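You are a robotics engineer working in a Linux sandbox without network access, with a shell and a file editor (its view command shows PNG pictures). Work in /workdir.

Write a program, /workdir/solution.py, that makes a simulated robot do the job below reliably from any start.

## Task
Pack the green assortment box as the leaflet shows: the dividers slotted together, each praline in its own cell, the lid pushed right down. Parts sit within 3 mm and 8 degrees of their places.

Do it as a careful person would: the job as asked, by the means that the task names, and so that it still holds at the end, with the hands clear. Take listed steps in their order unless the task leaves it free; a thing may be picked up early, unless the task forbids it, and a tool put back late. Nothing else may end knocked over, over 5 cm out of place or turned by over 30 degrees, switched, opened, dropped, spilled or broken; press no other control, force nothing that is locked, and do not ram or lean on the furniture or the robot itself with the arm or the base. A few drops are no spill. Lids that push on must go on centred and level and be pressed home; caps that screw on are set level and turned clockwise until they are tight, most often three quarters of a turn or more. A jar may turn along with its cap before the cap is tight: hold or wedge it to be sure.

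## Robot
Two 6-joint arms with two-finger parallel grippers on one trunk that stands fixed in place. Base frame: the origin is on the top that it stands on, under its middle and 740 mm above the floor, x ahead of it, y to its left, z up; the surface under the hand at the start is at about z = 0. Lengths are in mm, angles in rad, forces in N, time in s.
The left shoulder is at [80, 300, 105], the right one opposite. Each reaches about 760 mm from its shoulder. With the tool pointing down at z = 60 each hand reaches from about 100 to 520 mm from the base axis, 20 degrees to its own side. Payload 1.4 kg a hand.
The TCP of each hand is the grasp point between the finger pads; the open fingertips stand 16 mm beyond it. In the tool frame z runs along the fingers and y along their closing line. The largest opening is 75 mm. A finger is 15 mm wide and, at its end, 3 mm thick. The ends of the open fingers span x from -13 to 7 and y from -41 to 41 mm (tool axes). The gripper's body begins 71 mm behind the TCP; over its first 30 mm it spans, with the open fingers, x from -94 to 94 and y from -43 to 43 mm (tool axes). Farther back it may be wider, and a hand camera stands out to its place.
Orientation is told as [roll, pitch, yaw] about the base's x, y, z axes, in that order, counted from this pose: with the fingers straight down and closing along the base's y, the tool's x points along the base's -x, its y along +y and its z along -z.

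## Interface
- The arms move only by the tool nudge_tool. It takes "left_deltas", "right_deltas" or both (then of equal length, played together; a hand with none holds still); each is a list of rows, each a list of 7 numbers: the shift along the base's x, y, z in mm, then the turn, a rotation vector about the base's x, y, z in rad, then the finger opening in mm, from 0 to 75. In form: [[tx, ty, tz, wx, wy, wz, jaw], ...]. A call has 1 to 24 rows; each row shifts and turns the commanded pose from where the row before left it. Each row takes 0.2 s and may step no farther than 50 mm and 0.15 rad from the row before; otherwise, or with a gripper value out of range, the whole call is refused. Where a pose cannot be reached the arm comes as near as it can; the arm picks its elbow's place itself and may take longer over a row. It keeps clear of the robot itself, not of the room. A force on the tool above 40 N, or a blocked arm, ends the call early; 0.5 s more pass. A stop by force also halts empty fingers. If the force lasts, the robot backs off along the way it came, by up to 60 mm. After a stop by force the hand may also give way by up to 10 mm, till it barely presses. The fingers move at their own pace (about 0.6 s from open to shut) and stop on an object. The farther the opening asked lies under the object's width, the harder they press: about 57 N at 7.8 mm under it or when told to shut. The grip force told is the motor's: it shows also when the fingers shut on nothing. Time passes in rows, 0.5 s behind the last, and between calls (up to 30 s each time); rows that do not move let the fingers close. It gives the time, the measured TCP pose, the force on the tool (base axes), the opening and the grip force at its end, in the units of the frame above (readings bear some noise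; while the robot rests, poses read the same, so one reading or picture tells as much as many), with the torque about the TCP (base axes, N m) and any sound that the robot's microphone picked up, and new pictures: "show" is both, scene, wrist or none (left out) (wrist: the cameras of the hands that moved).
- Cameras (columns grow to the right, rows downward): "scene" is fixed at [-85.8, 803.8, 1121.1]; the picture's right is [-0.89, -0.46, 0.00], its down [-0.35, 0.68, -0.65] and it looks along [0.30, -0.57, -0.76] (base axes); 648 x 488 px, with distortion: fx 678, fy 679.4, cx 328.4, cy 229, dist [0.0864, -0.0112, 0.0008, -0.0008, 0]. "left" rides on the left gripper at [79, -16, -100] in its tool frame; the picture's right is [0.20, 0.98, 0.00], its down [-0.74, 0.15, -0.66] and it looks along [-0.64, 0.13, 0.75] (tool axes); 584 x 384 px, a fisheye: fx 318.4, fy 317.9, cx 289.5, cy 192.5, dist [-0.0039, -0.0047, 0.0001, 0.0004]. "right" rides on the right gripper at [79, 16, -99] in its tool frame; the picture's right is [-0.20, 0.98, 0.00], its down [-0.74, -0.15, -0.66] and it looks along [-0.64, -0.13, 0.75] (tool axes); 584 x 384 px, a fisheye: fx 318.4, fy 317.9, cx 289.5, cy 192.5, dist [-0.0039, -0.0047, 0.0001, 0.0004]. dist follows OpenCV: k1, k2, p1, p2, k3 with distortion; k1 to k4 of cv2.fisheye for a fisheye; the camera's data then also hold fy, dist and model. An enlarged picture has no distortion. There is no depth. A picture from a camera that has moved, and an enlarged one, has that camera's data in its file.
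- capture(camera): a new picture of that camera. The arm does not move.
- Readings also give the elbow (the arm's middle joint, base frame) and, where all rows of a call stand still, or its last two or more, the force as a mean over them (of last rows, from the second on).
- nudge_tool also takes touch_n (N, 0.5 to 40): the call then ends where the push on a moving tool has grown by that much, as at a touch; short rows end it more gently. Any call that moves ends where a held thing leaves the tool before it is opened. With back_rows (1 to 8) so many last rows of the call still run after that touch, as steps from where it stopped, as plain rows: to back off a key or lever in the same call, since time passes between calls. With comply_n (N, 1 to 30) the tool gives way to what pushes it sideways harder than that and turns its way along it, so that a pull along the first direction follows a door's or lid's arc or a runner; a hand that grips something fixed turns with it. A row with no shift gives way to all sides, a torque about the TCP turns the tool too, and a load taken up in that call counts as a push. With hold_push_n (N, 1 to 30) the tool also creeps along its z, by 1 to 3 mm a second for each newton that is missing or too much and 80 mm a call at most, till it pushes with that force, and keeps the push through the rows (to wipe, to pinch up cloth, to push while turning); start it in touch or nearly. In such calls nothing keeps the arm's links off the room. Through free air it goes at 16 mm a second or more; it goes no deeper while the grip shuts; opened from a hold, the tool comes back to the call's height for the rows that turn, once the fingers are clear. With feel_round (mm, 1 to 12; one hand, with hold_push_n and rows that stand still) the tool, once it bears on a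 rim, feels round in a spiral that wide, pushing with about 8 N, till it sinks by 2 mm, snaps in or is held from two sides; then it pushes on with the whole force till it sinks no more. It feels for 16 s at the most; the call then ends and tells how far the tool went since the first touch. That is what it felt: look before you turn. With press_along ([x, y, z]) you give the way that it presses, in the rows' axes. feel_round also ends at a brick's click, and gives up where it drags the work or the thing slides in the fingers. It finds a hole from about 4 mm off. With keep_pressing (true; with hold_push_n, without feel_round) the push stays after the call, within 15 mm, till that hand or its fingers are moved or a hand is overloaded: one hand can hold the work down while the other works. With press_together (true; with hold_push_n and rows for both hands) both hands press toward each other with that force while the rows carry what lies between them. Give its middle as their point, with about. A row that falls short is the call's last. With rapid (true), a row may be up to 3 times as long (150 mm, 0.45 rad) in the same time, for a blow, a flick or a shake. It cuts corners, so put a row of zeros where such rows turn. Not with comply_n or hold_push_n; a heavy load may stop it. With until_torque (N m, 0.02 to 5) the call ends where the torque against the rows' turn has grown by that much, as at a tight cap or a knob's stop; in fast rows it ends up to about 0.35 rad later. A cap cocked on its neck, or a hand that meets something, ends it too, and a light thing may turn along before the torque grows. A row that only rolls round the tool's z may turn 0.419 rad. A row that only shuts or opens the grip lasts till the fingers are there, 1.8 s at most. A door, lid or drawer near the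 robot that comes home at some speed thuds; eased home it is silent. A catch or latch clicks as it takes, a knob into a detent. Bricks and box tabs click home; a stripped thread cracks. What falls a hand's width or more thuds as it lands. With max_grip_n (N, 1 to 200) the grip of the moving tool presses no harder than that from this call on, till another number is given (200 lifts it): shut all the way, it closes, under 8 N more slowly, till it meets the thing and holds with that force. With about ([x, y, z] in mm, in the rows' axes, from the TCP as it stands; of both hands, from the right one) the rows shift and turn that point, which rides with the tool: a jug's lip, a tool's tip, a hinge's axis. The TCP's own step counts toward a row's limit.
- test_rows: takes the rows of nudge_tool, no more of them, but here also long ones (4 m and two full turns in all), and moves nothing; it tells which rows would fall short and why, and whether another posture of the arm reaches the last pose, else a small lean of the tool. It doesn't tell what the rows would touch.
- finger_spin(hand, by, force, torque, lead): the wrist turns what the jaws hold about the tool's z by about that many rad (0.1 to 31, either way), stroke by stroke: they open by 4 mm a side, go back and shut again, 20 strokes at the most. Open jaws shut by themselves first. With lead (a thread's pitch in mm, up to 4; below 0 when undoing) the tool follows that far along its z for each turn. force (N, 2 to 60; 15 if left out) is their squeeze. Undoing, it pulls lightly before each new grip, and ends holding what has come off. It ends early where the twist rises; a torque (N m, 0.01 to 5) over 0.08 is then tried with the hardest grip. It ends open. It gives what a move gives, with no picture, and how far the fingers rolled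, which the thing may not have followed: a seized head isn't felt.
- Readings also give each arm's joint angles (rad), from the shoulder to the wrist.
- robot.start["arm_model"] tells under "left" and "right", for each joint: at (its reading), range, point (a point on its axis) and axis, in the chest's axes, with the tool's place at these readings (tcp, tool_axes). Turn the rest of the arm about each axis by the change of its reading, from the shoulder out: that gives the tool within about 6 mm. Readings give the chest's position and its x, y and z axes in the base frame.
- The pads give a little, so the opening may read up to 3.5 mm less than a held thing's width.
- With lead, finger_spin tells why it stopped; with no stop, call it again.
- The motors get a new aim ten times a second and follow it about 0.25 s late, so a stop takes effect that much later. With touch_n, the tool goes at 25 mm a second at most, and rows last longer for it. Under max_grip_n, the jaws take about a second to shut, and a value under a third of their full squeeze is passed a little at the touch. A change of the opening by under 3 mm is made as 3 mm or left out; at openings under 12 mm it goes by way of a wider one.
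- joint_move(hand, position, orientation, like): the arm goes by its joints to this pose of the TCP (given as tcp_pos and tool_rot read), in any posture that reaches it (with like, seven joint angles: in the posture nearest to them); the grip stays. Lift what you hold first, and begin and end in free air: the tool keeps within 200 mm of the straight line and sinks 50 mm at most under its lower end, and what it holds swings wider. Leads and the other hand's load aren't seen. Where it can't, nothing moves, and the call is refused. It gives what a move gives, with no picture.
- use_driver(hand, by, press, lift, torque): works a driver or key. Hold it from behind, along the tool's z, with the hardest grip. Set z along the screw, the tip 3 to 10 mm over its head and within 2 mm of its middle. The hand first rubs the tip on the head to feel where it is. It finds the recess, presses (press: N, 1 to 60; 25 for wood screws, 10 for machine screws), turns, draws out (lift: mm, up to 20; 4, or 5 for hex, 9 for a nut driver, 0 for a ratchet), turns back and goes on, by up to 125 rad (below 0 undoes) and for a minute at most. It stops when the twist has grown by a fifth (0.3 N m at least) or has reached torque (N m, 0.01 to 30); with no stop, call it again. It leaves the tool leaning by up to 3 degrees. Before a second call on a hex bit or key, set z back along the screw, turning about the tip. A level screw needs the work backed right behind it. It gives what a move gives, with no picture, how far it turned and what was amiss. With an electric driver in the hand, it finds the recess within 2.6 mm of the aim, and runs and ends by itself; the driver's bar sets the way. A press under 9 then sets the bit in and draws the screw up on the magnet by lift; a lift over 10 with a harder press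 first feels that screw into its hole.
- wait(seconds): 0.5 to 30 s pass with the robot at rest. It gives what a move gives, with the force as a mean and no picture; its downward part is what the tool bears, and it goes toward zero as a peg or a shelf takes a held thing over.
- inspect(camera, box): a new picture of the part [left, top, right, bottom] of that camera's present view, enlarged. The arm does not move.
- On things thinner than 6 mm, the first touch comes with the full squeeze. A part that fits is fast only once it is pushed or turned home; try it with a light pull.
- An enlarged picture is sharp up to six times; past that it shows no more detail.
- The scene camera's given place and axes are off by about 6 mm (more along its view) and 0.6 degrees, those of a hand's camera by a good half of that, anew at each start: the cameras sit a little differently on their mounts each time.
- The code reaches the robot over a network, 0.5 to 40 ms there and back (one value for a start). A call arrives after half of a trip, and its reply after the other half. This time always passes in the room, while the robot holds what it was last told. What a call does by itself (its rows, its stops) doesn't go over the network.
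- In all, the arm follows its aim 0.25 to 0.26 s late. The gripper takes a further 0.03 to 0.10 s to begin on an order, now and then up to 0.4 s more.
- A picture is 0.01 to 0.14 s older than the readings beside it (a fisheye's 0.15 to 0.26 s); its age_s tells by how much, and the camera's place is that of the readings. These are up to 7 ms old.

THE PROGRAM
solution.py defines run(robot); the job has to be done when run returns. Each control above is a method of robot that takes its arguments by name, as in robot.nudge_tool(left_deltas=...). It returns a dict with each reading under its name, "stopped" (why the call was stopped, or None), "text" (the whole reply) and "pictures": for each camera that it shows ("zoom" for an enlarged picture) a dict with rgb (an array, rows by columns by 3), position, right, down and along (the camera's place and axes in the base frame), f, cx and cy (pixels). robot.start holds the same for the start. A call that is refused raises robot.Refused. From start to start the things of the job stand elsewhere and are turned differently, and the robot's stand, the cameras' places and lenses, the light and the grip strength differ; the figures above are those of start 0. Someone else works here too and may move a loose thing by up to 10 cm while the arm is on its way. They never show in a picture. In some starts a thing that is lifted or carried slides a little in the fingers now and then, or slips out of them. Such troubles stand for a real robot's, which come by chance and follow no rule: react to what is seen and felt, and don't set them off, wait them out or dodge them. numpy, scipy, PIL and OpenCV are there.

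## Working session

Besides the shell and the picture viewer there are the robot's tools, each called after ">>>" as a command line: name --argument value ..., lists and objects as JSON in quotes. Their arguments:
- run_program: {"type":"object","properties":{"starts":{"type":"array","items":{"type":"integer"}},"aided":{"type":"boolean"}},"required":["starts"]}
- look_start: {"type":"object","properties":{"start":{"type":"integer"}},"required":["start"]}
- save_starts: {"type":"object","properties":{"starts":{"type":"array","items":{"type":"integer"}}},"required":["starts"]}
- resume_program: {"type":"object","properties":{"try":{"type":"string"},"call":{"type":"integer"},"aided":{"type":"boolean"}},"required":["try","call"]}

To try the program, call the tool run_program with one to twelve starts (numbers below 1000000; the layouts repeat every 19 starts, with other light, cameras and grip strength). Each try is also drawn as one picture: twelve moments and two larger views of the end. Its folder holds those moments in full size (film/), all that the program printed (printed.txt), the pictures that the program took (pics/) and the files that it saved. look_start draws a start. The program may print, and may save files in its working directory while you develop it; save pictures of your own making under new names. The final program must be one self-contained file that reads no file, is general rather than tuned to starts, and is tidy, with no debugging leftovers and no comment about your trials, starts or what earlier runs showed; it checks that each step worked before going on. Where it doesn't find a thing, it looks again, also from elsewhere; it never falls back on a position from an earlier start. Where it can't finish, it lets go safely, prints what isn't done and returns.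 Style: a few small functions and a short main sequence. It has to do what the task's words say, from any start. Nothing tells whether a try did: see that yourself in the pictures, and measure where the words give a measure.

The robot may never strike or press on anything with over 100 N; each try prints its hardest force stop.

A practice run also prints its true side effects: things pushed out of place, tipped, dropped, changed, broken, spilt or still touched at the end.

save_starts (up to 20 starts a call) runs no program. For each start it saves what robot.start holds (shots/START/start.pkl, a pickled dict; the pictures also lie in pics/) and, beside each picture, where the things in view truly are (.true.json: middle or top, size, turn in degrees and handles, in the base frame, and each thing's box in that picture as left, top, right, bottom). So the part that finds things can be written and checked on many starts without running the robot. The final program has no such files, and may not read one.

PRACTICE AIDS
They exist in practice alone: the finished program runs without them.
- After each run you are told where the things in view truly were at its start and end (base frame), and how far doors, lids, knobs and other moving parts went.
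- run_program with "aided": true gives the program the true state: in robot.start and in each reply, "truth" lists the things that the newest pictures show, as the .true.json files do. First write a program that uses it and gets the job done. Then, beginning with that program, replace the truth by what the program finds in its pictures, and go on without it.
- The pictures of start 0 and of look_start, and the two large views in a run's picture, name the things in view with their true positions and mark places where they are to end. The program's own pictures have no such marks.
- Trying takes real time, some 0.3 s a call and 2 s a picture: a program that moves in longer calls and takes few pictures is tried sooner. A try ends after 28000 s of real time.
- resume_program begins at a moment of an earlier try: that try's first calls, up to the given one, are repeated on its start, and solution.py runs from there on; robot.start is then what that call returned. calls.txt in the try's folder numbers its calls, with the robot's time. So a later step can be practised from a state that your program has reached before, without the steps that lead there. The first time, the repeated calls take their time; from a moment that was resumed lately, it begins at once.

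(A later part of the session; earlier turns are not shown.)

```bash
cd /workdir && cat src/f_main.py src/d_arm.py dev/rec.py mk.sh
```

```text
# ---------------------------------------------------------------- the job

def fetch(hands, box, part, T, hint):
    """Takes hold of the part: where it lies askew in the box, or else where the search finds it."""
    arm = hands[0]

    def see(arm, part, T, *_):
        T = gauge(hands, box, part, inv(box.seen[arm.side]) @ T, part.resting)
        return T if T is None else box.seen[arm.side] @ T

    B = box.seen[arm.side]
    where = find(arm, part, hint, B if "divider" in part.name else None) if T is None else B @ T
    if norm(where[:2, 3] - B[:2, 3]) < 75:
        part.tips = max(part.tips, part.clear)
    take(arm, part, where, look_at if T is None else see)


def pack(hands, box, part, ready):
    """Fetches the part and puts it in, till the pictures show it in its place."""
    arm, puts = hands[0], 2 * (part in box.contents)
    hint = np.array([280, 0.85 * arm.pivots[0, 1]])
    for attempt in range(10):
        try:
            if not ready:
                locate_box(hands, box)
                watch(hands[1], box, attempt)
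                ready = True
            if arm.load is None:
                T = look_in(hands, box, part) if part in box.contents else None
                if T is not None and sits(part, T, min(1.8 + 0.35 * puts, 3)):
                    return
                box.contents = [other for other in box.contents if other is not part]
                fetch(hands, box, part, T, hint)
            put_in(hands, box, 28 + 2 * min(puts, 1))
            box.contents.append(part)
            puts += 1
        except Setback as setback:
            note("RETRY", setback, arm.tool[:3, 3])
            for hand in hands:
                with suppress(Setback):
                    lift(hand, 30) if hand.load else let_go(hand)
            if ready and arm.load is None:
                hint = arm.tool[:2, 3]
            if ready and norm(arm.tool[:2, 3] - box.seen[arm.side][:2, 3]) < 75:
                ready = False
                if arm.load is None and part not in box.contents:
                    box.contents.append(part)
    raise Trouble(f"the {part.name} does not get into its place")


def steps(left, right):
    """The leaflet's order, with the hand that packs and the hand that watches. The pralines get a second look."""
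    dividers = [make_divider(True, flat(z=FLOOR))] + [make_divider(False, flat(x, 0, FLOOR, np.pi / 2))
                                                      for x in (-PITCH / 2, PITCH / 2)]
    pralines = [make_praline(kind, flat(column * PITCH, row * PITCH / 2, FLOOR)) for kind, column, row in (
        ("raspberry", 1, 1), ("white", 0, 1), ("dark", -1, 1), ("pistachio", -1, -1), ("orange", 0, -1), ("violet", 1, -1))]
    return ([((left, right), part) for part in dividers] + [((right, left), part) for part in pralines + pralines[:-1]]
            + [((left, right), make_lid())])


def run(robot):
    left, right, box = Arm(robot, "left"), Arm(robot, "right"), make_box()
    todo, last_hands = steps(left, right), None
    try:
        left.calibrate()
        right.calibrate()
        while todo:
            hands, part = todo[0]
            note("STEP", part.name)
            pack(hands, box, part, ready=hands == last_hands)
            todo, last_hands = todo[1:], hands
        print("Done: the box is packed and closed.")
    except (Trouble, robot.Refused) as trouble:
        missing = dict.fromkeys(part.name for _, part in todo if part is todo[0][1] or part not in box.contents)
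        print(f"Stopped, since {trouble}. Not done: {', '.join(missing)}.")
    for arm in (left, right):
        with suppress(Setback, robot.Refused):
            if arm.load:
                put_back(arm)
            park(arm)


# ---------------------------------------------------------------- arms

PLAY = np.array([10, 28, 20, 23, 19, 15]) * 1e-3    # how far a joint's command must lead before it moves
LEAN = np.array([0, -2, -7, 1, 0, 0]) * 1e-3        # where the middle of that play lies, under the arm's weight
YIELD = np.array([.33, .55, .5, .45, .35, .42])     # the share of a short further lead that it then follows
WEIGHT = np.array([1, 1, .6, 30, 30, 50])           # mm of miss for each mm and rad
NEAR_SIDE = 290
TIP = 16


class Setback(Exception):
    """A step failed and can be tried again."""


class Trouble(Exception):
    """The job can't go on."""


class Arm:
    """One arm with its camera. All poses are in the frame of this arm's own readings."""

    def __init__(self, robot, side):
        self.robot, self.side = robot, side
        model = robot.start["arm_model"][side]
        chest = np.array(robot.start["chest position"])
        joints = [j for j, axis in enumerate(model["axis"]) if norm(axis) > 0.5]
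        self.home = np.array(model["at"])[joints]
        self.limits = np.array(model["range"])[joints].T + [[0.005], [-0.005]]
        self.pivots = np.array(model["point"])[joints] + chest
        self.axes = unit(np.array(model["axis"])[joints])
        self.home_pose = pose(model["tcp"] + chest, Rotation.from_matrix(np.array(model["tool_axes"]).T).as_rotvec())
        self.breakaway = 1.4 * PLAY + [-LEAN, LEAN]
        self.jaw, self.load, self.held, self.source = 75.0, None, None, None
        self.read(robot.start)
        self.lens = View(robot.start["pictures"][side])
        self.mount = inv(self.tool) @ self.lens.pose

    def forward(self, q):
        T, pivots, axes = np.eye(4), [], []
        for pivot, axis, angle in zip(self.pivots, self.axes, q - self.home):
            pivots.append(apply(T, pivot))
            axes.append(T[:3, :3] @ axis)
            T = T @ pose(pivot, axis * angle) @ pose(-pivot)
        T = T @ self.home_pose
        return T, np.vstack([np.cross(axes, T[:3, 3] - pivots).T, np.transpose(axes)])

    def bearing(self, point):
        return np.arctan2(*(point[:2] - self.pivots[0, :2])[::-1])

    def joints_for(self, T, spare=1.5 * PLAY):
        """Joint angles for a pose. Where a joint's range ends, the tool leans and keeps its position."""
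        low, high = self.limits + [spare, -spare]
        q = np.r_[self.bearing(T[:3, 3]) * self.axes[0, 2], self.home[1:5], self.wrist(T) * self.axes[5, 2]]
        q = np.clip(q, low, high)
        for stride in np.geomspace(0.5, 0.02, 30):
            here, jacobian = self.forward(q)
            room = np.maximum(low - q, -stride), np.minimum(high - q, stride)
            step = lsq_linear(jacobian * REACH_MM[:, None], between(here, T) * REACH_MM, room, "bvls").x
            q = q + step
            if abs(step).max() < 1e-4:
                break
        return q

    def read(self, reply):
        self.reply = reply
        turn = Rotation.from_euler("xyz", reply[self.side + "_tool_rot"]).as_rotvec()
        self.tool = pose(reply[self.side + "_tcp_pos"], turn) @ DOWN
        self.q = self.joints_for(self.tool, -5 * PLAY)
        self.gap = reply[self.side + "_finger_gap"]

    def holds(self, part, force):
        return self.reply[self.side + "_grasp_force"] > force and max(part.width - 9, 0.35) < self.gap < part.width + 3

    def nudge(self, rows, **options):
        rows = [np.r_[row, self.jaw].round(6).tolist() for row in rows]
        self.read(self.robot.nudge_tool(**{self.side + "_deltas": rows}, **options))

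    def reset_aim(self):
        """Commands the present pose outright, so that later rows count from a known aim."""
        for _ in range(4):
            self.aim = self.tool
            with suppress(self.robot.Refused):
                return self.read(self.robot.joint_move(
                    hand=self.side, position=self.reply[self.side + "_tcp_pos"],
                    orientation=self.reply[self.side + "_tool_rot"], like=self.reply[self.side + "_joint angles"]))
            self.nudge([(15, 0, 15, 0, 0, 0)])
        raise Trouble(f"the {self.side} arm is stuck")

    def play(self, path, **options):
        rows = []
        for q in path:
            T = self.forward(np.clip(q, *self.limits))[0]
            step = between(self.aim, T)
            count = int(max(norm(step[:3]) / 49, norm(step[3:]) / 0.148)) + 1
            rows += [step / count] * count
            self.aim = T
        for first in range(0, len(rows), 24):
            self.nudge(rows[first:first + 24], **options)
            halted = self.reply["stopped"] or "out of reach" in self.reply["text"]
            if halted:
                note("stopped", self)
                self.reset_aim()
            if self.load and not self.holds(self.load, 1):
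                self.load = None
                raise Setback("the fingers hold nothing")
            if halted:
                return False
        return True

    @property
    def slack(self):
        """The offset of the joints' commands at which they rest most safely."""
        return (self.breakaway[1] - self.breakaway[0]) / 2

    def travel(self, *goals, pace=28):
        """Through the poses, each joint's command leading by its play."""
        path, q = [], self.q
        for goal in goals:
            start, q = q, self.joints_for(goal)
            count = int(max(norm(self.forward(q)[1][:3] @ (q - start)) / pace, abs(q - start).max() / 0.12)) + 1
            lead = LEAN / 2 + 0.85 * PLAY * np.clip((q - start) / 0.004, -1, 1)
            path += list(np.linspace(start, q, count + 1)[1:] + lead)
        return self.play(path + [path[-1], q + LEAN])

    def settle(self, goal, within, taps=8):
        """Taps the joints toward a near pose, learning how hard a tap each one needs."""
        if norm(between(self.tool, goal) * WEIGHT) > 7:
            self.travel(goal, pace=10)
        target = self.joints_for(goal)
        for _ in range(taps):
            start, jacobian = self.q, self.forward(self.q)[1] * WEIGHT[:, None]
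            wish = (target - start) * (abs(target - start) * norm(jacobian, axis=0) > 0.4 * within)
            if norm(jacobian @ (target - start)) < within or not wish.any():
                break
            which = (wish > 0).astype(int), np.arange(6)
            tap = np.sign(wish) * (self.breakaway[which] + np.minimum(0.8 * abs(wish) / YIELD, 2 * PLAY))
            rest = self.slack + np.clip(wish, -PLAY, PLAY) / 2
            if not self.play([start + np.where(wish, tap, rest), start + rest]):
                break
            short = (0.8 * wish - (self.q - start)) * np.sign(wish) / YIELD
            self.breakaway[which] = np.clip(self.breakaway[which] + np.clip(0.35 * short, -0.15 * PLAY, 0.15 * PLAY),
                                            0.6 * PLAY, 2.3 * PLAY)

    def fly(self, goal):
        """Up clear of everything, across by the near side of the table, and down to the goal."""
        step = between(self.tool, goal)
        if norm(step[:2]) < 25 and abs(step[5]) < 0.3:
            return self.travel(goal)
        cruise = self.load.cruise if self.load else CRUISE
        path = [above(T, max(cruise - T[2, 3], 0)) for T in (self.tool, goal)]
        if abs(step[1]) > 120:
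            halfway = self.forward(np.mean([self.joints_for(T) for T in path], axis=0))[0]
            path.insert(1, flat(min(NEAR_SIDE - halfway[0, 3], 0)) @ halfway)
        return self.travel(*path, goal)

    def fingers(self, opening, squeeze=200):
        """Brings the arm to rest, then moves the fingers alone."""
        rest = self.q + self.slack
        self.play([rest])
        self.jaw = opening
        self.play([rest], max_grip_n=squeeze)

    def press(self, force):
        self.nudge(np.zeros((15, 6)), hold_push_n=force, press_along=[0, 0, -1])
        note("pressed", self.tool[:3, 3], self.reply[self.side + "_contact_force"])
        self.reset_aim()

    def wrist(self, T):
        """How far the tool at this pose is turned against the arm."""
        return (yaw_of(T @ DOWN) - self.bearing(T[:3, 3]) + np.pi) % (2 * np.pi) - np.pi

    def reach(self, spot):
        return norm(spot - self.pivots[0, :2])

    def look(self, points=None):
        """The whole view of the hand's camera, or an enlargement of the part that shows these points."""
        self.lens.pose = self.tool @ self.mount
        if points is None:
            picture = self.robot.capture(camera=self.side)["pictures"][self.side]
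        else:
            pixels = self.lens.pixels(points)
            corner = np.clip(pixels.min(0) - 25, 0, self.lens.size - 60)
            box = np.r_[corner, np.clip(pixels.max(0) + 25, corner + 60, self.lens.size)]
            picture = self.robot.inspect(camera=self.side, box=[int(v) for v in box])["pictures"]["zoom"]
        view = View(picture)
        view.pose, view.screens = self.lens.pose, [(finger_shape(self.gap), self.tool, 0.8)]
        note("look", self, view)
        return view

    def calibrate(self):
        """Finds where the camera truly sits, from where it sees the fingers."""
        self.reset_aim()
        fingers = finger_shape(self.gap)
        view = self.look(apply(self.tool, fingers.points))
        view.screens = []
        seen = best_fit(fingers, self.tool, [view], (3, 3, 3, .005, .005, .005), 0.5)
        if seen is None:
            raise Trouble(f"the {self.side} camera does not show the fingers")
        self.mount = inv(seen) @ self.tool @ self.mount
import pickle, time, traceback, sys, io
np.set_printoptions(precision=2,suppress=True,linewidth=170)
DBG={'n':0,'ims':[],'r':None}
def d6(x): return np.r_[x[:3],np.degrees(x[3:])].round(1)
def note(kind,*a):
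    r=DBG['r']; tag=f'[{len(r.log)-1}]'
    if kind=='look': a[1].idx=DBG['n']; a[1].side=a[0].side; DBG['n']+=1
    elif kind=='parts': DBG.setdefault('parts',{})[round((a[0]+a[1])/2,6)]=a
    elif kind=='fit':
        shape,guess,T,views,q,att=a
        print(tag,'fit',len(shape.points),[getattr(v,'idx',-1) for v in views],'q %.2f'%q,'(%.2f %.2f)'%DBG.get('parts',{}).get(round(q,6),(0,0)),'tries',att+1,'d',d6(six_of(inv(guess)@T)),'at',T[:3,3].round())
        for v in views:
            k,_,o=contour(shape,T,v); DBG['ims'].append((getattr(v,'idx',-1),q,v.pixels(apply(T,shape.points[k])).astype(np.float32),o))
        DBG.setdefault('fits',[]).append((len(shape.points),guess,T,q,[(getattr(v,'idx',-1),v.pose,[(len(s.points),t,m) for s,t,m in v.screens]) for v in views]))
    elif kind=='stopped': print(tag,'STOPPED',a[0].reply['stopped'],[l[:150] for l in a[0].reply['text'].split('\n') if 'reach' in l],a[0].tool[:3,3],'gap',a[0].gap)
    elif kind=='gripped': A=a[0]; print(tag,'gripped',a[1].name,'gap',A.gap,'F',A.reply[A.side+'_grasp_force'],'held err',d6(six_of(a[2]@A.held)))
    elif kind=='inbox':
        A,P,T=a; print(tag,'in box' if A.load else 'FINAL '+P.name,None if T is None else d6(six_of(inv(P.place@(HALF_TURN if (inv(P.place)@T)[0,0]<0 else np.eye(4)))@T)),'held',d6(six_of(A.held@DOWN@(HALF_TURN if (A.held@DOWN)[0,0]<0 else np.eye(4)))),'F',A.reply[A.side+'_contact_force'],'gap',A.gap)
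    elif kind=='colour': print(tag,'colour',a[0],[(k,float(v)) for k,v in sorted(a[1].items(),key=lambda x:x[1])[:2]])
    elif kind=='final': print(tag,'FINAL',a[0].name,None if a[1] is None else d6(six_of(inv(a[2])@a[1])))
    else: print(tag,kind,*[round(x,2) if isinstance(x,float) else x for x in a])
class Rec:
    def __init__(s,robot):
        s.r=robot; s.log=[('start',{},robot.start)]; s.start=robot.start; s.Refused=robot.Refused; DBG['r']=s
    def __getattr__(s,n):
        f=getattr(s.r,n)
        def g(**k):
            o=f(**k); s.log.append((n,k,o))
            for l in o['text'].split('\n'):
                if any(w in l for w in ('sound','heard','thud','click','slid','left the','reach')): print(f'[{len(s.log)-1}] TEXT',l[:200])
            return o
        return g
    def save(s): pickle.dump(s.log,open('log.pkl','wb')); pickle.dump((DBG['ims'],DBG.get('fits')),open('fits.pkl','wb'))
_run=run
def run(robot):
    r=Rec(robot); out=sys.stdout; buf=sys.stdout=io.StringIO()
    try: _run(r)
    except Exception: print(traceback.format_exc()[-700:])
    r.save(); sys.stdout=out; open('full.txt','w').write(buf.getvalue()); print('\n'.join(l[:140] for l in buf.getvalue().split('\n') if any(w in l for w in ('RETRY','Trouble','Error','one:','WEDGED')))[-600:])
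#!/bin/bash
cd /workdir; cat src/a_geom.py src/b_cam.py src/c_fit.py src/c_shapes.py src/d_arm.py src/e_job.py ${1:-src/f_main.py} dev/rec.py > solution.py; python3 -c "import solution"
```

```bash
cd /workdir && cat src/a_geom.py src/b_cam.py src/c_fit.py
```

```text
import copy
from contextlib import suppress
from dataclasses import dataclass, field

import cv2
import numpy as np
from numpy.linalg import inv, norm
from scipy.optimize import lsq_linear
from scipy.spatial import ConvexHull
from scipy.spatial.transform import Rotation


# ---------------------------------------------------------------- poses

def pose(position=(0, 0, 0), turn=(0, 0, 0)):
    """4 x 4 pose from a position and a rotation vector."""
    T = np.eye(4)
    T[:3, :3] = Rotation.from_rotvec(turn).as_matrix()
    T[:3, 3] = position
    return T


def flat(x=0, y=0, z=0, yaw=0):
    return pose((x, y, z), (0, 0, yaw))


def above(T, height):
    return flat(z=height) @ T


def twist(six):
    return pose(six[:3], six[3:])


def six_of(T):
    return np.r_[T[:3, 3], Rotation.from_matrix(T[:3, :3]).as_rotvec()]


def between(A, B):
    """Shift and turn, in base axes, that take pose A to pose B."""
    return np.r_[B[:3, 3] - A[:3, 3], Rotation.from_matrix(B[:3, :3] @ A[:3, :3].T).as_rotvec()]


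def moved(T, six):
    out = pose(turn=six[3:]) @ T
    out[:3, 3] = T[:3, 3] + six[:3]
    return out


def apply(T, points):
    return np.asarray(points, float) @ T[:3, :3].T + T[:3, 3]


def unit(v):
    return v / (norm(v, axis=-1, keepdims=True) + 1e-12)


def yaw_of(T):
    return np.arctan2(T[1, 0], T[0, 0])


def tilt_of(T):
    return np.arccos(np.clip(abs(T[2, 2]), 0, 1))


DOWN = pose(turn=(0, np.pi, 0))
HALF_TURN = flat(yaw=np.pi)
REACH_MM = np.array([1, 1, 1, 30, 30, 40])
RANDOM = np.random.default_rng(0)


# ---------------------------------------------------------------- cameras

class View:
    """A picture with the place and the lens of its camera."""

    def __init__(self, picture):
        self.rgb = picture["rgb"]
        axes = np.array([picture["right"], picture["down"], picture["along"]]).T
        self.pose = pose(picture["position"], Rotation.from_matrix(axes).as_rotvec())
        self.focal = np.array([picture["f"], picture.get("fy", picture["f"])])
        self.centre = np.array([picture["cx"], picture["cy"]])
        self.model, self.dist = picture.get("model"), picture.get("dist")
        self.size = np.array(self.rgb.shape[1::-1])
        self.soft = cv2.GaussianBlur(self.rgb.astype(np.float32) / 255, (0, 0), 0.7)
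        self.screens = []

    @property
    def eye(self):
        return self.pose[:3, 3]

    def relative_to(self, T):
        view = copy.copy(self)
        view.pose, view.screens = inv(T) @ self.pose, [(shape, inv(T) @ at, margin) for shape, at, margin in self.screens]
        return view

    def behind(self, screens):
        """The same view, with more that blocks it: shapes with their poses and margins."""
        view = copy.copy(self)
        view.screens = self.screens + screens
        return view

    def project(self, X):
        k = self.dist
        if self.model == "fisheye":
            r = np.hypot(X[..., :1], X[..., 1:2]) + 1e-9
            angle = np.arctan2(r, X[..., 2:])
            xy = X[..., :2] / r * angle * np.polyval([*k[::-1], 1], angle ** 2)
        else:
            xy = X[..., :2] / np.maximum(X[..., 2:], 1)
            if k is not None:
                xy = xy * np.polyval([k[1], k[0], 1], (xy ** 2).sum(-1, keepdims=True))
        return xy * self.focal + self.centre

    def pixels(self, points):
        return self.project((np.asarray(points, float) - self.eye) @ self.pose[:3, :3])


def sample(image, pixels):
    grid = pixels.reshape(-1, pixels.shape[-2], 2).astype(np.float32)
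    out = cv2.remap(image, grid[..., 0], grid[..., 1], cv2.INTER_LINEAR, borderMode=cv2.BORDER_REPLICATE)
    return out.reshape(pixels.shape[:-1] + image.shape[2:])


# ---------------------------------------------------------------- fitting shapes to pictures

class Shape:
    """Convex solids and samples along their edges; smooth edges show only on the outline."""

    def __init__(self, solids, edges=(), smooth=(), density=2.0, tint=None):
        self.tint = tint
        self.corners = np.vstack(solids)
        self.planes = [np.unique(ConvexHull(solid).equations.round(5), axis=0) for solid in solids]
        lines = np.array([*edges, *smooth], float).reshape(-1, 2, 3)
        lengths = norm(lines[:, 1] - lines[:, 0], axis=1)
        counts = np.maximum(1, density * lengths ** 0.5).astype(int)
        line = np.repeat(np.arange(len(lines)), counts)
        share = np.concatenate([(np.arange(n) + 0.5) / n for n in counts] + [[]])[:, None]
        first, last = lines[line].transpose(1, 0, 2)
        self.points, self.tangents = first + share * (last - first), unit(last - first)
        self.spans, self.sharp = np.minimum(lengths / counts, 4)[line], line < len(edges)

    def hides(self, eye, points, margin=-0.03):
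        hidden = np.zeros(len(points), bool)
        for planes in self.planes:
            near = planes[:, :3] @ eye + planes[:, 3] - margin
            far = points @ planes[:, :3].T + planes[:, 3] - margin
            share = near / (near - far + 1e-12)
            enter = np.where(near > 0, np.where(far < 0, share, 2), 0).max(1)
            leave = np.where((near <= 0) & (far > 0), share, 1).min(1)
            hidden |= enter < leave
        return hidden


def in_sight(view, points):
    pixels = view.pixels(points)
    free = (pixels > 3).all(1) & (pixels < view.size - 4).all(1)
    for shape, T, margin in view.screens:
        free &= ~shape.hides(apply(inv(T), view.eye), apply(inv(T), points), margin)
    return free


def contour(shape, T, view):
    """The edge samples in sight, a direction across each (outward on the outline), and which are outline."""
    eye = apply(inv(T), view.eye)
    seen = np.flatnonzero(in_sight(view, apply(T, shape.points)) & ~shape.hides(eye, shape.points))
    points = shape.points[seen]
    across = unit(np.cross(shape.tangents[seen], points - eye))
    ahead, behind = (shape.hides(eye, eye + 3 * (points + d * across - eye)) for d in (0.15, -0.15))
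    shows = shape.sharp[seen] | (ahead != behind)
    return seen[shows], np.where(ahead[:, None], -across, across)[shows], (ahead != behind)[shows]


def edge_clues(shape, T, view, reach):
    """For each edge sample: how it moves with the pose, and offsets (mm) and weights of picture edges near it."""
    seen, across, outline = contour(shape, T, view)
    if len(seen) < 3:
        return np.zeros((0, 6)), np.zeros((0, 4)), np.zeros((0, 4)), np.zeros((0, 1), bool)
    points = shape.points[seen]
    pixels = view.pixels(apply(T, points))
    shifts = np.stack([view.pixels(apply(T, points + 0.1 * d)) - pixels for d in np.eye(3)], -1) / 0.1
    runs = np.einsum("nij,nj->ni", shifts, shape.tangents[seen]) * shape.spans[seen, None]
    normals = unit(runs)[:, ::-1] * [1, -1]
    gradient = np.einsum("ni,nij->nj", normals, shifts)
    scale = (gradient * across).sum(1, keepdims=True)
    normals, gradient, scale = normals * np.sign(scale), gradient / scale, abs(scale)
    half = int(2 * reach * scale.max()) + 5
    steps = np.arange(-half, half + 1)
    profile = np.mean([sample(view.soft, (pixels + share * runs)[:, None] + normals[:, None] * steps[:, None])
                       for share in np.linspace(-0.4, 0.4, 5)], axis=0)
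    slope = norm(np.gradient(profile, axis=1), axis=2)
    before, here, after = slope[:, :-2], slope[:, 1:-1], slope[:, 2:]
    offsets = (steps[1:-1] + 0.5 * (before - after) / np.minimum(before - 2 * here + after, -1e-9)) / scale
    weights = (here >= before) * (here > after) * here ** 2 / (here ** 2 + (2 * np.percentile(slope, 30) + 0.008) ** 2)
    if shape.tint is not None:
        tint = np.pad(np.log(profile + 0.03) @ shape.tint, ((0, 0), (2, 2)), "edge")
        inside, outside = tint[:, :-6], tint[:, 6:]
        level = np.minimum(inside, outside) - np.percentile(tint.max(1), 70)
        weights = weights * np.clip(np.where(outline[:, None], inside - outside - 0.1, level + 0.5) / 0.25, 0.1, 1)
    best = np.argsort(-weights * np.exp(-0.5 * (offsets / (1.5 * reach)) ** 2), axis=1)[:, :4]
    offsets, weights = (np.take_along_axis(a, best, 1) for a in (offsets, weights))
    return np.hstack([gradient, np.cross(points, gradient)]), np.clip(offsets, -99, 99), weights, outline[:, None]


def fit(shape, guess, T, views, doubt):
    """Pose near the guess at which the shape's edges lie on the pictures' edges, and the share that does."""
    stiff = np.diag(np.power(doubt, -2.0))
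    for reach in (5, 2, 1, 0.6):
        J, offsets, weights, outline = map(np.vstack, zip(*(edge_clues(shape, T, view, reach) for view in views)))
        if len(J) < 8:
            return T, 0.0
        prior = -six_of(inv(guess) @ T)
        spread = inv(J.T @ J / len(J) / reach ** 2 * 8 + stiff)
        x = RANDOM.multivariate_normal(np.zeros(6), spread, 48 if reach > 1.5 else 8)
        x[0] = 0
        for width in np.geomspace(0.35, 0.12, 8) * reach + 0.05:
            like = weights * np.exp(-0.5 * ((offsets - (x @ J.T)[..., None]) / width) ** 2)
            share = like / (like.sum(2, keepdims=True) + 0.3) * 0.2 / width ** 2
            x = np.linalg.solve((J.T * share.sum(2)[:, None]) @ J + stiff,
                                ((share * offsets).sum(2) @ J + stiff @ prior)[..., None])[..., 0]
        score = 0.2 * np.log(like.sum(2) + 0.3).sum(1) - 0.5 * ((x - prior) ** 2 @ np.diag(stiff))
        T = T @ twist(x[score.argmax()])
    match = (weights * (abs(offsets - (J @ x[score.argmax()])[:, None]) < 0.3)).max(1)
    note("parts", match.mean(), match[outline[:, 0]].sum() / (outline.sum() + 1))
    return T, (match.mean() + match[outline[:, 0]].sum() / (outline.sum() + 1)) / 2


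def sighted(shape, T, view, radius):
    """The pose, shifted across the line of sight to where the picture best shows the shape's outline."""
    seen, across, outline = contour(shape, T, view)
    if not radius or outline.sum() < 8:
        return T
    points, across = apply(T, shape.points[seen[outline]]), across[outline] @ T[:3, :3].T
    span = np.arange(-radius, radius, 1.5)
    plane = np.linalg.svd([T[:3, 3] - view.eye])[2][1:]
    shifts = np.stack(np.meshgrid(span, span), -1).reshape(-1, 2) @ plane
    inner, outer = (sample(view.soft, view.pixels(points + d * across + shifts[:, None])) for d in (-1.2, 1.2))
    contrast = norm(inner - outer, axis=2)
    return pose(shifts[(contrast / (contrast + 0.2)).mean(1).argmax()]) @ T


def best_fit(shape, guess, views, doubt, enough, radius=0):
    """Fits from scattered starts till two agree, the longer the poorer they are. None if there is no good pose."""
    def merit(result):
        off = six_of(inv(guess) @ result[0])
        return result[1] - norm(off[:3]) / 300 - 0.008 * norm(off[3:] / doubt[3:]) ** 2

    guesses, found = (guess, sighted(shape, guess, views[0], radius)), []
    for attempt in range(18):
        scatter = RANDOM.uniform(-1, 1, 6) * doubt * min(attempt / 3, 1) * [1, 1, 1, .4, .4, .6]
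        found.append(fit(shape, guesses[attempt % 2], guesses[attempt % 2] @ twist(scatter), views, doubt))
        T, quality = max(found, key=merit)
        agreeing = sum(norm(six_of(inv(T) @ other) * REACH_MM) < 1 for other, _ in found)
        if quality > 0.74 - 0.012 * attempt and agreeing > 1:
            break
    note("fit", shape, guess, T, views, quality, attempt)
    return T if quality - norm(T[:3, 3] - guess[:3, 3]) / 300 > enough else None


def looks(image, part):
    """Colour and edge strength of a picture, in terms that change little with the light."""
    tint = part.shape.tint
    log = np.log(image + 0.05).astype(np.float32)
    colour = log @ np.float32(np.eye(3) - 0.27 if tint is None else tint[:, None])
    slope = sum((cv2.Sobel(log, -1, dx, 1 - dx) ** 2).sum(2) for dx in (0, 1))
    edges = cv2.GaussianBlur(slope / (slope + 2), (0, 0), 0.8)
    return np.dstack([colour, edges * part.edge_weight])


def likely_places(part, view, around, radius):
    """Poses at which the picture, laid flat at the height of the part's top, looks most like the part's sketch."""
    step, middle = part.grain, flat(*around[:2], around[2] + part.top)
    span = np.arange(-radius, radius, step)
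    grid = apply(middle, np.stack(np.meshgrid(span, span, [0]), -1)[:, :, 0])
    sharpness = step * view.focal[0] / norm(view.eye - middle[:3, 3])
    plan = sample(cv2.GaussianBlur(view.soft, (0, 0), 0.4 * sharpness), view.pixels(grid))
    plan, sketch = looks(plan, part), looks(part.sketch() / 255, part)
    free = in_sight(view, grid[::4, ::4].reshape(-1, 3)).reshape(grid[::4, ::4].shape[:2])
    free = cv2.resize(np.uint8(free), plan.shape[:2]) > 0
    if not free.any():
        return []
    plan[~free] = np.median(plan[free], axis=0)
    plan += RANDOM.normal(0, 0.03, plan.shape).astype(np.float32)
    found, apart = [], max(20, 0.4 * step * len(sketch))
    for yaw in np.radians(np.arange(0, 180 if part.symmetric and not part.contents else 360, part.yaw_step)):
        turn = cv2.getRotationMatrix2D((radius / step, radius / step), np.degrees(yaw), 1)
        turned = cv2.warpAffine(plan, turn, plan.shape[:2], borderMode=cv2.BORDER_REPLICATE)
        score = cv2.matchTemplate(turned, sketch, cv2.TM_CCOEFF_NORMED)
        for _ in range(3):
            _, best, _, at = cv2.minMaxLoc(score)
            cv2.circle(score, at, int(apart / step), -1, -1)
            shift = (at + np.array(sketch.shape[1::-1]) / 2 - 0.5) * step - radius
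            found.append((best, middle @ flat(0, 0, -part.top, yaw) @ flat(*shift)))
    places = []
    for score, T in sorted(found, key=lambda item: -item[0]):
        if score > 0.25 and all(norm(T[:3, 3] - other[:3, 3]) > apart for _, other in places):
            places.append((score - part.off_colour(view, T), T))
    return [T for score, T in sorted(places, key=lambda item: -item[0])[:3] if score > 0.2]
```

```bash
cd /workdir && cat src/c_shapes.py; cat dev/ed.py; cat dev/g7.py; ./mk.sh
```

```text
# ---------------------------------------------------------------- the parts

LID_TOP = 31.9


def ring(half_x, half_y, z):
    return np.array([[half_x, half_y, z], [-half_x, half_y, z], [-half_x, -half_y, z], [half_x, -half_y, z]])


def sides(corners):
    return [(corners[k - 1], corners[k]) for k in range(len(corners))]


def box_shape():
    rings = [ring(63.5, 44.46, 0), ring(63.5, 44.46, 4.15), ring(59.15, 40.15, 4.15), ring(59.15, 40.15, 20.15),
             ring(58.15, 39.15, 21.15), ring(56.73, 37.63, 21.15), ring(56.13, 37.03, 20.55), ring(56.13, 37.03, 4.2)]
    walls = [np.vstack([r[[k - 1, k]] for r in rings[2:]]) for k in range(4)]
    uprights = [edge for k in (0, 2, 6) for edge in zip(rings[k], rings[k + 1])]
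    return Shape([np.vstack(rings[:2])] + walls, sum(map(sides, rings), uprights))


FINGER = [(16, -5.3, 6.7, -0.05, 2.85), (-10.4, -27.4, 6.7, 0.65, 7.6), (-30, -45.6, 7.1, 2.1, 15.4),
          (-47.5, -61.5, 7, 3.1, 23), (-75, -72, 10, 3, 33)]


def finger_shape(gap):
    """Both fingers and the gripper's body in the tool frame, with the edges of the fingers' ends."""
    solids, edges = [np.vstack([ring(22, 48, -68), ring(22, 48, -100)]) - [3, 0, 0]], []
    for way in (1, -1):
        rings = [np.array([(x, way * (gap / 2 + y), z) for x, y in ((x0, y0), (x1, y0), (x1, y1), (x0, y1))])
                 for z, x0, x1, y0, y1 in FINGER]
        solids += [np.vstack(pair) for pair in zip(rings, rings[1:])]
        edges += sides(rings[0]) + [*zip(rings[0], rings[1]), *zip(rings[1], rings[2])]
    return Shape(solids, edges, density=4)


def lid_shape():
    foot, top = ring(63, 43.85, 0), ring(63, 43.85, LID_TOP)
    bow = [(a * x, y, LID_TOP + z) for x, z in ((23, 0), (29, 5), (29, 14), (21, 19)) for a in (1, -1) for y in (9, -9)]
    ribbon = [((a * x0, b * y0, z0), (a * x1, b * y1, LID_TOP)) for a in (1, -1) for b in (1, -1)
              for x0, y0, z0, x1, y1 in ((63, 6.13, 0, 63, 6.13), (30, 6.13, LID_TOP, 63, 6.13),
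                                         (6.13, 43.85, 0, 6.13, 43.85), (6.13, 10, LID_TOP, 6.13, 43.85))]
    return Shape([np.vstack([foot, top]), np.array(bow)], sides(foot) + sides(top) + [*zip(foot, top)] + ribbon)


def divider_shape(long, foot=0.0):
    """A divider from the height foot up: the long one has two notches above, the short one has one below."""
    def mirror(points):
        return [(-x, z) for x, z in points[::-1]]

    def faces(points):
        return [np.array([(x, y, z) for x, z in points]) for y in (-1.1, 1.1)]

    if long:
        half = [(55.5, foot), (55.5, 17), (21.85, 17), (20.42, 15), (20.42, 8.45), (17.78, 8.45), (17.78, 15), (16.35, 17)]
        pieces = [half[1:5] + [(55.5, 8.45)], half[5:] + mirror(half[5:]), [half[0], (55.5, 8.45), (-55.5, 8.45), (-55.5, foot)]]
    else:
        half = [(1.3, 8.6), (1.3, foot), (36.5, foot), (36.5, 17)]
        pieces = [half + [(1.3, 17)], [(36.5, 17), (36.5, 8.6), (-36.5, 8.6), (-36.5, 17)]]
    front, back = faces(half + mirror(half))
    solids = [np.vstack(faces(piece)) for piece in pieces + [mirror(pieces[0])]]
    return Shape(solids, sides(front) + sides(back) + [*zip(front, back)], tint=np.array([-0.7, 1.7, -1]))


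def praline_outline(kind):
    def circle(count):
        return np.exp(2j * np.pi * np.arange(count) / count)

    def rounded(corners, radius, count):
        bend = np.exp(1j * np.pi / len(corners) * np.linspace(-1, 1, count))
        return (corners[:, None] * (1 + radius / abs(corners[0]) * bend)).ravel()

    turn = np.angle(circle(24))
    points = {
        "dark": rounded((8.95 + 8.95j) * circle(4), 3.05, 4),
        "white": circle(32) * (12.75 + 0.7 * (circle(32) ** 8).real),
        "raspberry": 13 * np.sin(turn) ** 3 + 0.8125j * (np.cos(np.outer(turn, range(5))) @ [2.5, 13, -5, -2, -1]),
        "pistachio": rounded(11.95 * circle(6), 1.75, 2),
        "orange": 13 * circle(24),
        "violet": 14.5 * np.cos(turn) + 11.5j * np.sin(turn),
    }[kind]
    return np.c_[points.real, points.imag]


def praline_shape(kind):
    foot, top = (np.insert(praline_outline(kind), 2, z, axis=1) for z in (0, 23.75))
    bars = [] if kind == "raspberry" else [np.linspace(*edge, 8) for bar in BARS for edge in sides(bar)[::2]]
    marks = [piece for line in bars for piece in zip(line, line[1:])] + [edge for bar in BARS for edge in sides(bar)[1::2] if bars]
    return Shape([np.vstack([foot, top])], sides(foot) + sides(top) + marks, [*zip(foot, top)], 1.5)


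TABLE, WOOD, TRAY, SHADE = (195, 190, 185), (190, 150, 95), (180, 175, 165), (40, 48, 38)
GREEN, PINK, GOLD, BROWN, CREAM = (75, 95, 75), (205, 150, 160), (185, 160, 55), (55, 38, 30), (205, 205, 190)
PRALINES = {    # colours of the body and of the bars on it, and the width between the fingers
    "dark": (BROWN, GOLD, 24), "white": ((235, 235, 220), (150, 140, 130), 26.9),
    "raspberry": ((165, 45, 50), None, 23.8), "pistachio": ((130, 160, 75), CREAM, 25.7),
    "orange": ((190, 120, 30), BROWN, 26), "violet": ((115, 80, 155), CREAM, 23)}
BARS = [np.array([(x + side + 2.05 * end, 7.1 * end, 24.3) for side, end in ((-.73, -1), (.73, -1), (.73, 1), (-.73, 1))])
        for x in (-4.5, 0, 4.5)]
FLOOR, PITCH, CRUISE = 4.2, 38.2, 112

# How far a pose may be from its guess: three shifts in mm, three turns in rad.
LOOSE = (7, 7, 7, .06, .06, .08)
LEVEL = (6, 6, 5, .022, .028, .03)
CLOSE = (3, 3, 3, .025, .025, .03)
PINCHED = (4, 3, 4, .025, .09, .03)
SAGGING = (.6, .6, 3, .02, .03, .02)
ASKEW = (5, 5, 5, .06, .06, .16)
UPRIGHT = (5, 5, 1.5, .012, .012, .16)
STANDING = (5, 5, 1.5, .005, .005, .08)


@dataclass(eq=False)
class Part:
    """A thing of the job. Its frame is at the middle of its underside."""
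    name: str
    shape: Shape
    base: float             # height at which it stands before it is packed
    top: float              # height of the face that the sketch shows
    patches: list           # the sketch: outlines with their colours,
    ground: tuple           # on this colour,
    grain: float            # at so many mm a pixel
    yaw_step: float         # degrees between the turns at which the sketch is tried
    edge_weight: float
    enough: float           # share of its edges that a picture has to show
    symmetric: bool = True
    place: np.ndarray = None    # its pose in the box
    tips: float = 0         # height of the fingertips when they grip it
    grips: tuple = ((0, 0, 0), (0, 0, np.pi))   # where the fingers may take it, and how turned
    width: float = 0        # between the fingers
    squeeze: float = 0      # N
    stages: tuple = ()      # heights over its place at which it is looked at, with the misfit allowed there
    astray: float = 2.8     # the misfit at which it has missed its place
    clear: float = 0        # height over the box's floor that the fingertips keep
    cruise: float = CRUISE  # height at which the hand carries it
    resting: tuple = ASKEW  # how it may lie in the box
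    contents: list = field(default_factory=list)
    seen: dict = field(default_factory=dict)    # last pose by each arm's own readings

    def sketch(self):
        """A picture of it from above, with what it holds."""
        half = (abs(self.patches[0][0][:, :2]).max(0) / self.grain).astype(int) + 5
        image = np.full((*(8 * half[::-1] + 4), 3), self.ground, np.uint8)
        patches = self.patches + [(ring(56, 37, 0), SHADE)] * bool(self.contents)
        for part in self.contents:
            outline, colour = part.patches[0]
            patches.append((outline[:, :2] @ part.place[:2, :2].T + part.place[:2, 3], colour))
        for outline, colour in patches:
            cv2.fillPoly(image, [np.int32((outline[:, :2] / self.grain + half + 0.5) * 4)], colour)
        return cv2.GaussianBlur(cv2.resize(image, None, fx=0.25, fy=0.25, interpolation=cv2.INTER_AREA), (0, 0), 0.7)

    def off_colour(self, view, T):
        """For a praline: by how much the top of the one at T is nearer to another kind's colour than to its own."""
        def hue(colour, light):
            log = np.log((colour + 0.03) / (light + 0.03))
            return unit(np.r_[log - 0.75 * log.mean(), 0.33])

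        if "praline" not in self.name:
            return 0
        top = sample(view.soft, view.pixels(apply(T, np.vstack([ring(r, 0.7 * r, 24) for r in (3, 6.5, 7.5, 8.5)]))))
        seen = hue(np.median(top, axis=0), np.percentile(view.soft, 70, axis=(0, 1)))
        likeness = {kind: seen @ hue(*np.divide([PRALINES[kind][0], TRAY], 255)) for kind in PRALINES}
        return max(likeness.values()) - likeness[self.name.split()[0]]


def make_box():
    return Part("box", box_shape(), 0, 14, [(ring(63, 45, 0), GREEN)], TABLE, 2.5, 8, 0.2, 0.4,
                tips=11, width=3, squeeze=12)


def make_lid():
    patches = [(ring(63, 44, 0), GREEN), (ring(63, 6, 0), PINK), (ring(6, 44, 0), PINK), (ring(29, 9, 0), PINK)]
    return Part("lid", lid_shape(), 10, LID_TOP, patches, (160, 140, 115), 2, 6, 1.0, 0.5,
                place=flat(z=FLOOR), tips=LID_TOP + 2.5, width=16, squeeze=25, stages=((19.5, 0.8), (14, 2.8)))


def make_divider(long, place):
    return Part("long divider" if long else "short divider", divider_shape(long), 5, 13,
                [(ring(55.5 if long else 36.5, 2.5, 0), GOLD)], WOOD, 1.5, 4, 0, 0.5,
                place=place, tips=8.5, grips=((18 * (not long), 0, 0), (-18 * (not long), 0, np.pi)),
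                width=2.2, squeeze=20, stages=((19.5, 0.8), (14, 2.8), (6, 2.8), (1, 2.8)))


def make_praline(kind, place):
    body, bars, width = PRALINES[kind]
    outline = praline_outline(kind)
    return Part(kind + " praline", praline_shape(kind), 4, 24, [(outline, body)] + [(bar, bars) for bar in BARS if bars],
                TRAY, 0.9, 10, 0.35, 0.6, bars is not None, place, tips=13, width=width, squeeze=8,
                stages=((20, 3), (0.5, 1.2)), astray=9, clear=19.2, cruise=80, resting=UPRIGHT)
def sub(f,a,b):
    f='/workdir/src/'+f; s=open(f).read(); assert s.count(a)==1,(f,a,s.count(a)); open(f,'w').write(s.replace(a,b))
def cut(f,a,b,new):
    f='/workdir/src/'+f; s=open(f).read(); i=s.index(a); j=s.index(b,i) if b else len(s); open(f,'w').write(s[:i]+new+s[j:])
import pickle,sys,re,glob,collections
import numpy as np
W=dict(dark=24,white=26.9,raspberry=23.8,pistachio=25.7,orange=26,violet=23)
D=collections.defaultdict(list)
for d in sorted(sum([glob.glob('/workdir/runs/%s*'%p) for p in sys.argv[1:]],[])):
    L=pickle.load(open(d+'/log.pkl','rb'))
    for l in open(d+'/full.txt'):
        m=re.match(r'\[(\d+)\] gripped (\w+) praline',l)
        if m:
            i=int(m[1]); w=W[m[2]]
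            o=L[i][2]; p=[x[2] for x in L[:i] if 'right_finger_gap' in x[2]][-1]
            D[m[2]].append((p['right_finger_gap']-w,o['right_grasp_force'],o['right_finger_gap']-w,o['time']-p['time']))
for k,v in D.items():
    print(k)
    last=None
    for pre,F,g,dt in sorted(v):
        if round(pre,1)!=last: print('\n' if last is not None else '',' pre %.1f:'%pre,end=''); last=round(pre,1)
        print(' %.0f/%.1f%s'%(F,-g,'' if 1.45<dt<1.65 else '[%.1f]'%dt),end='')
    print()
```

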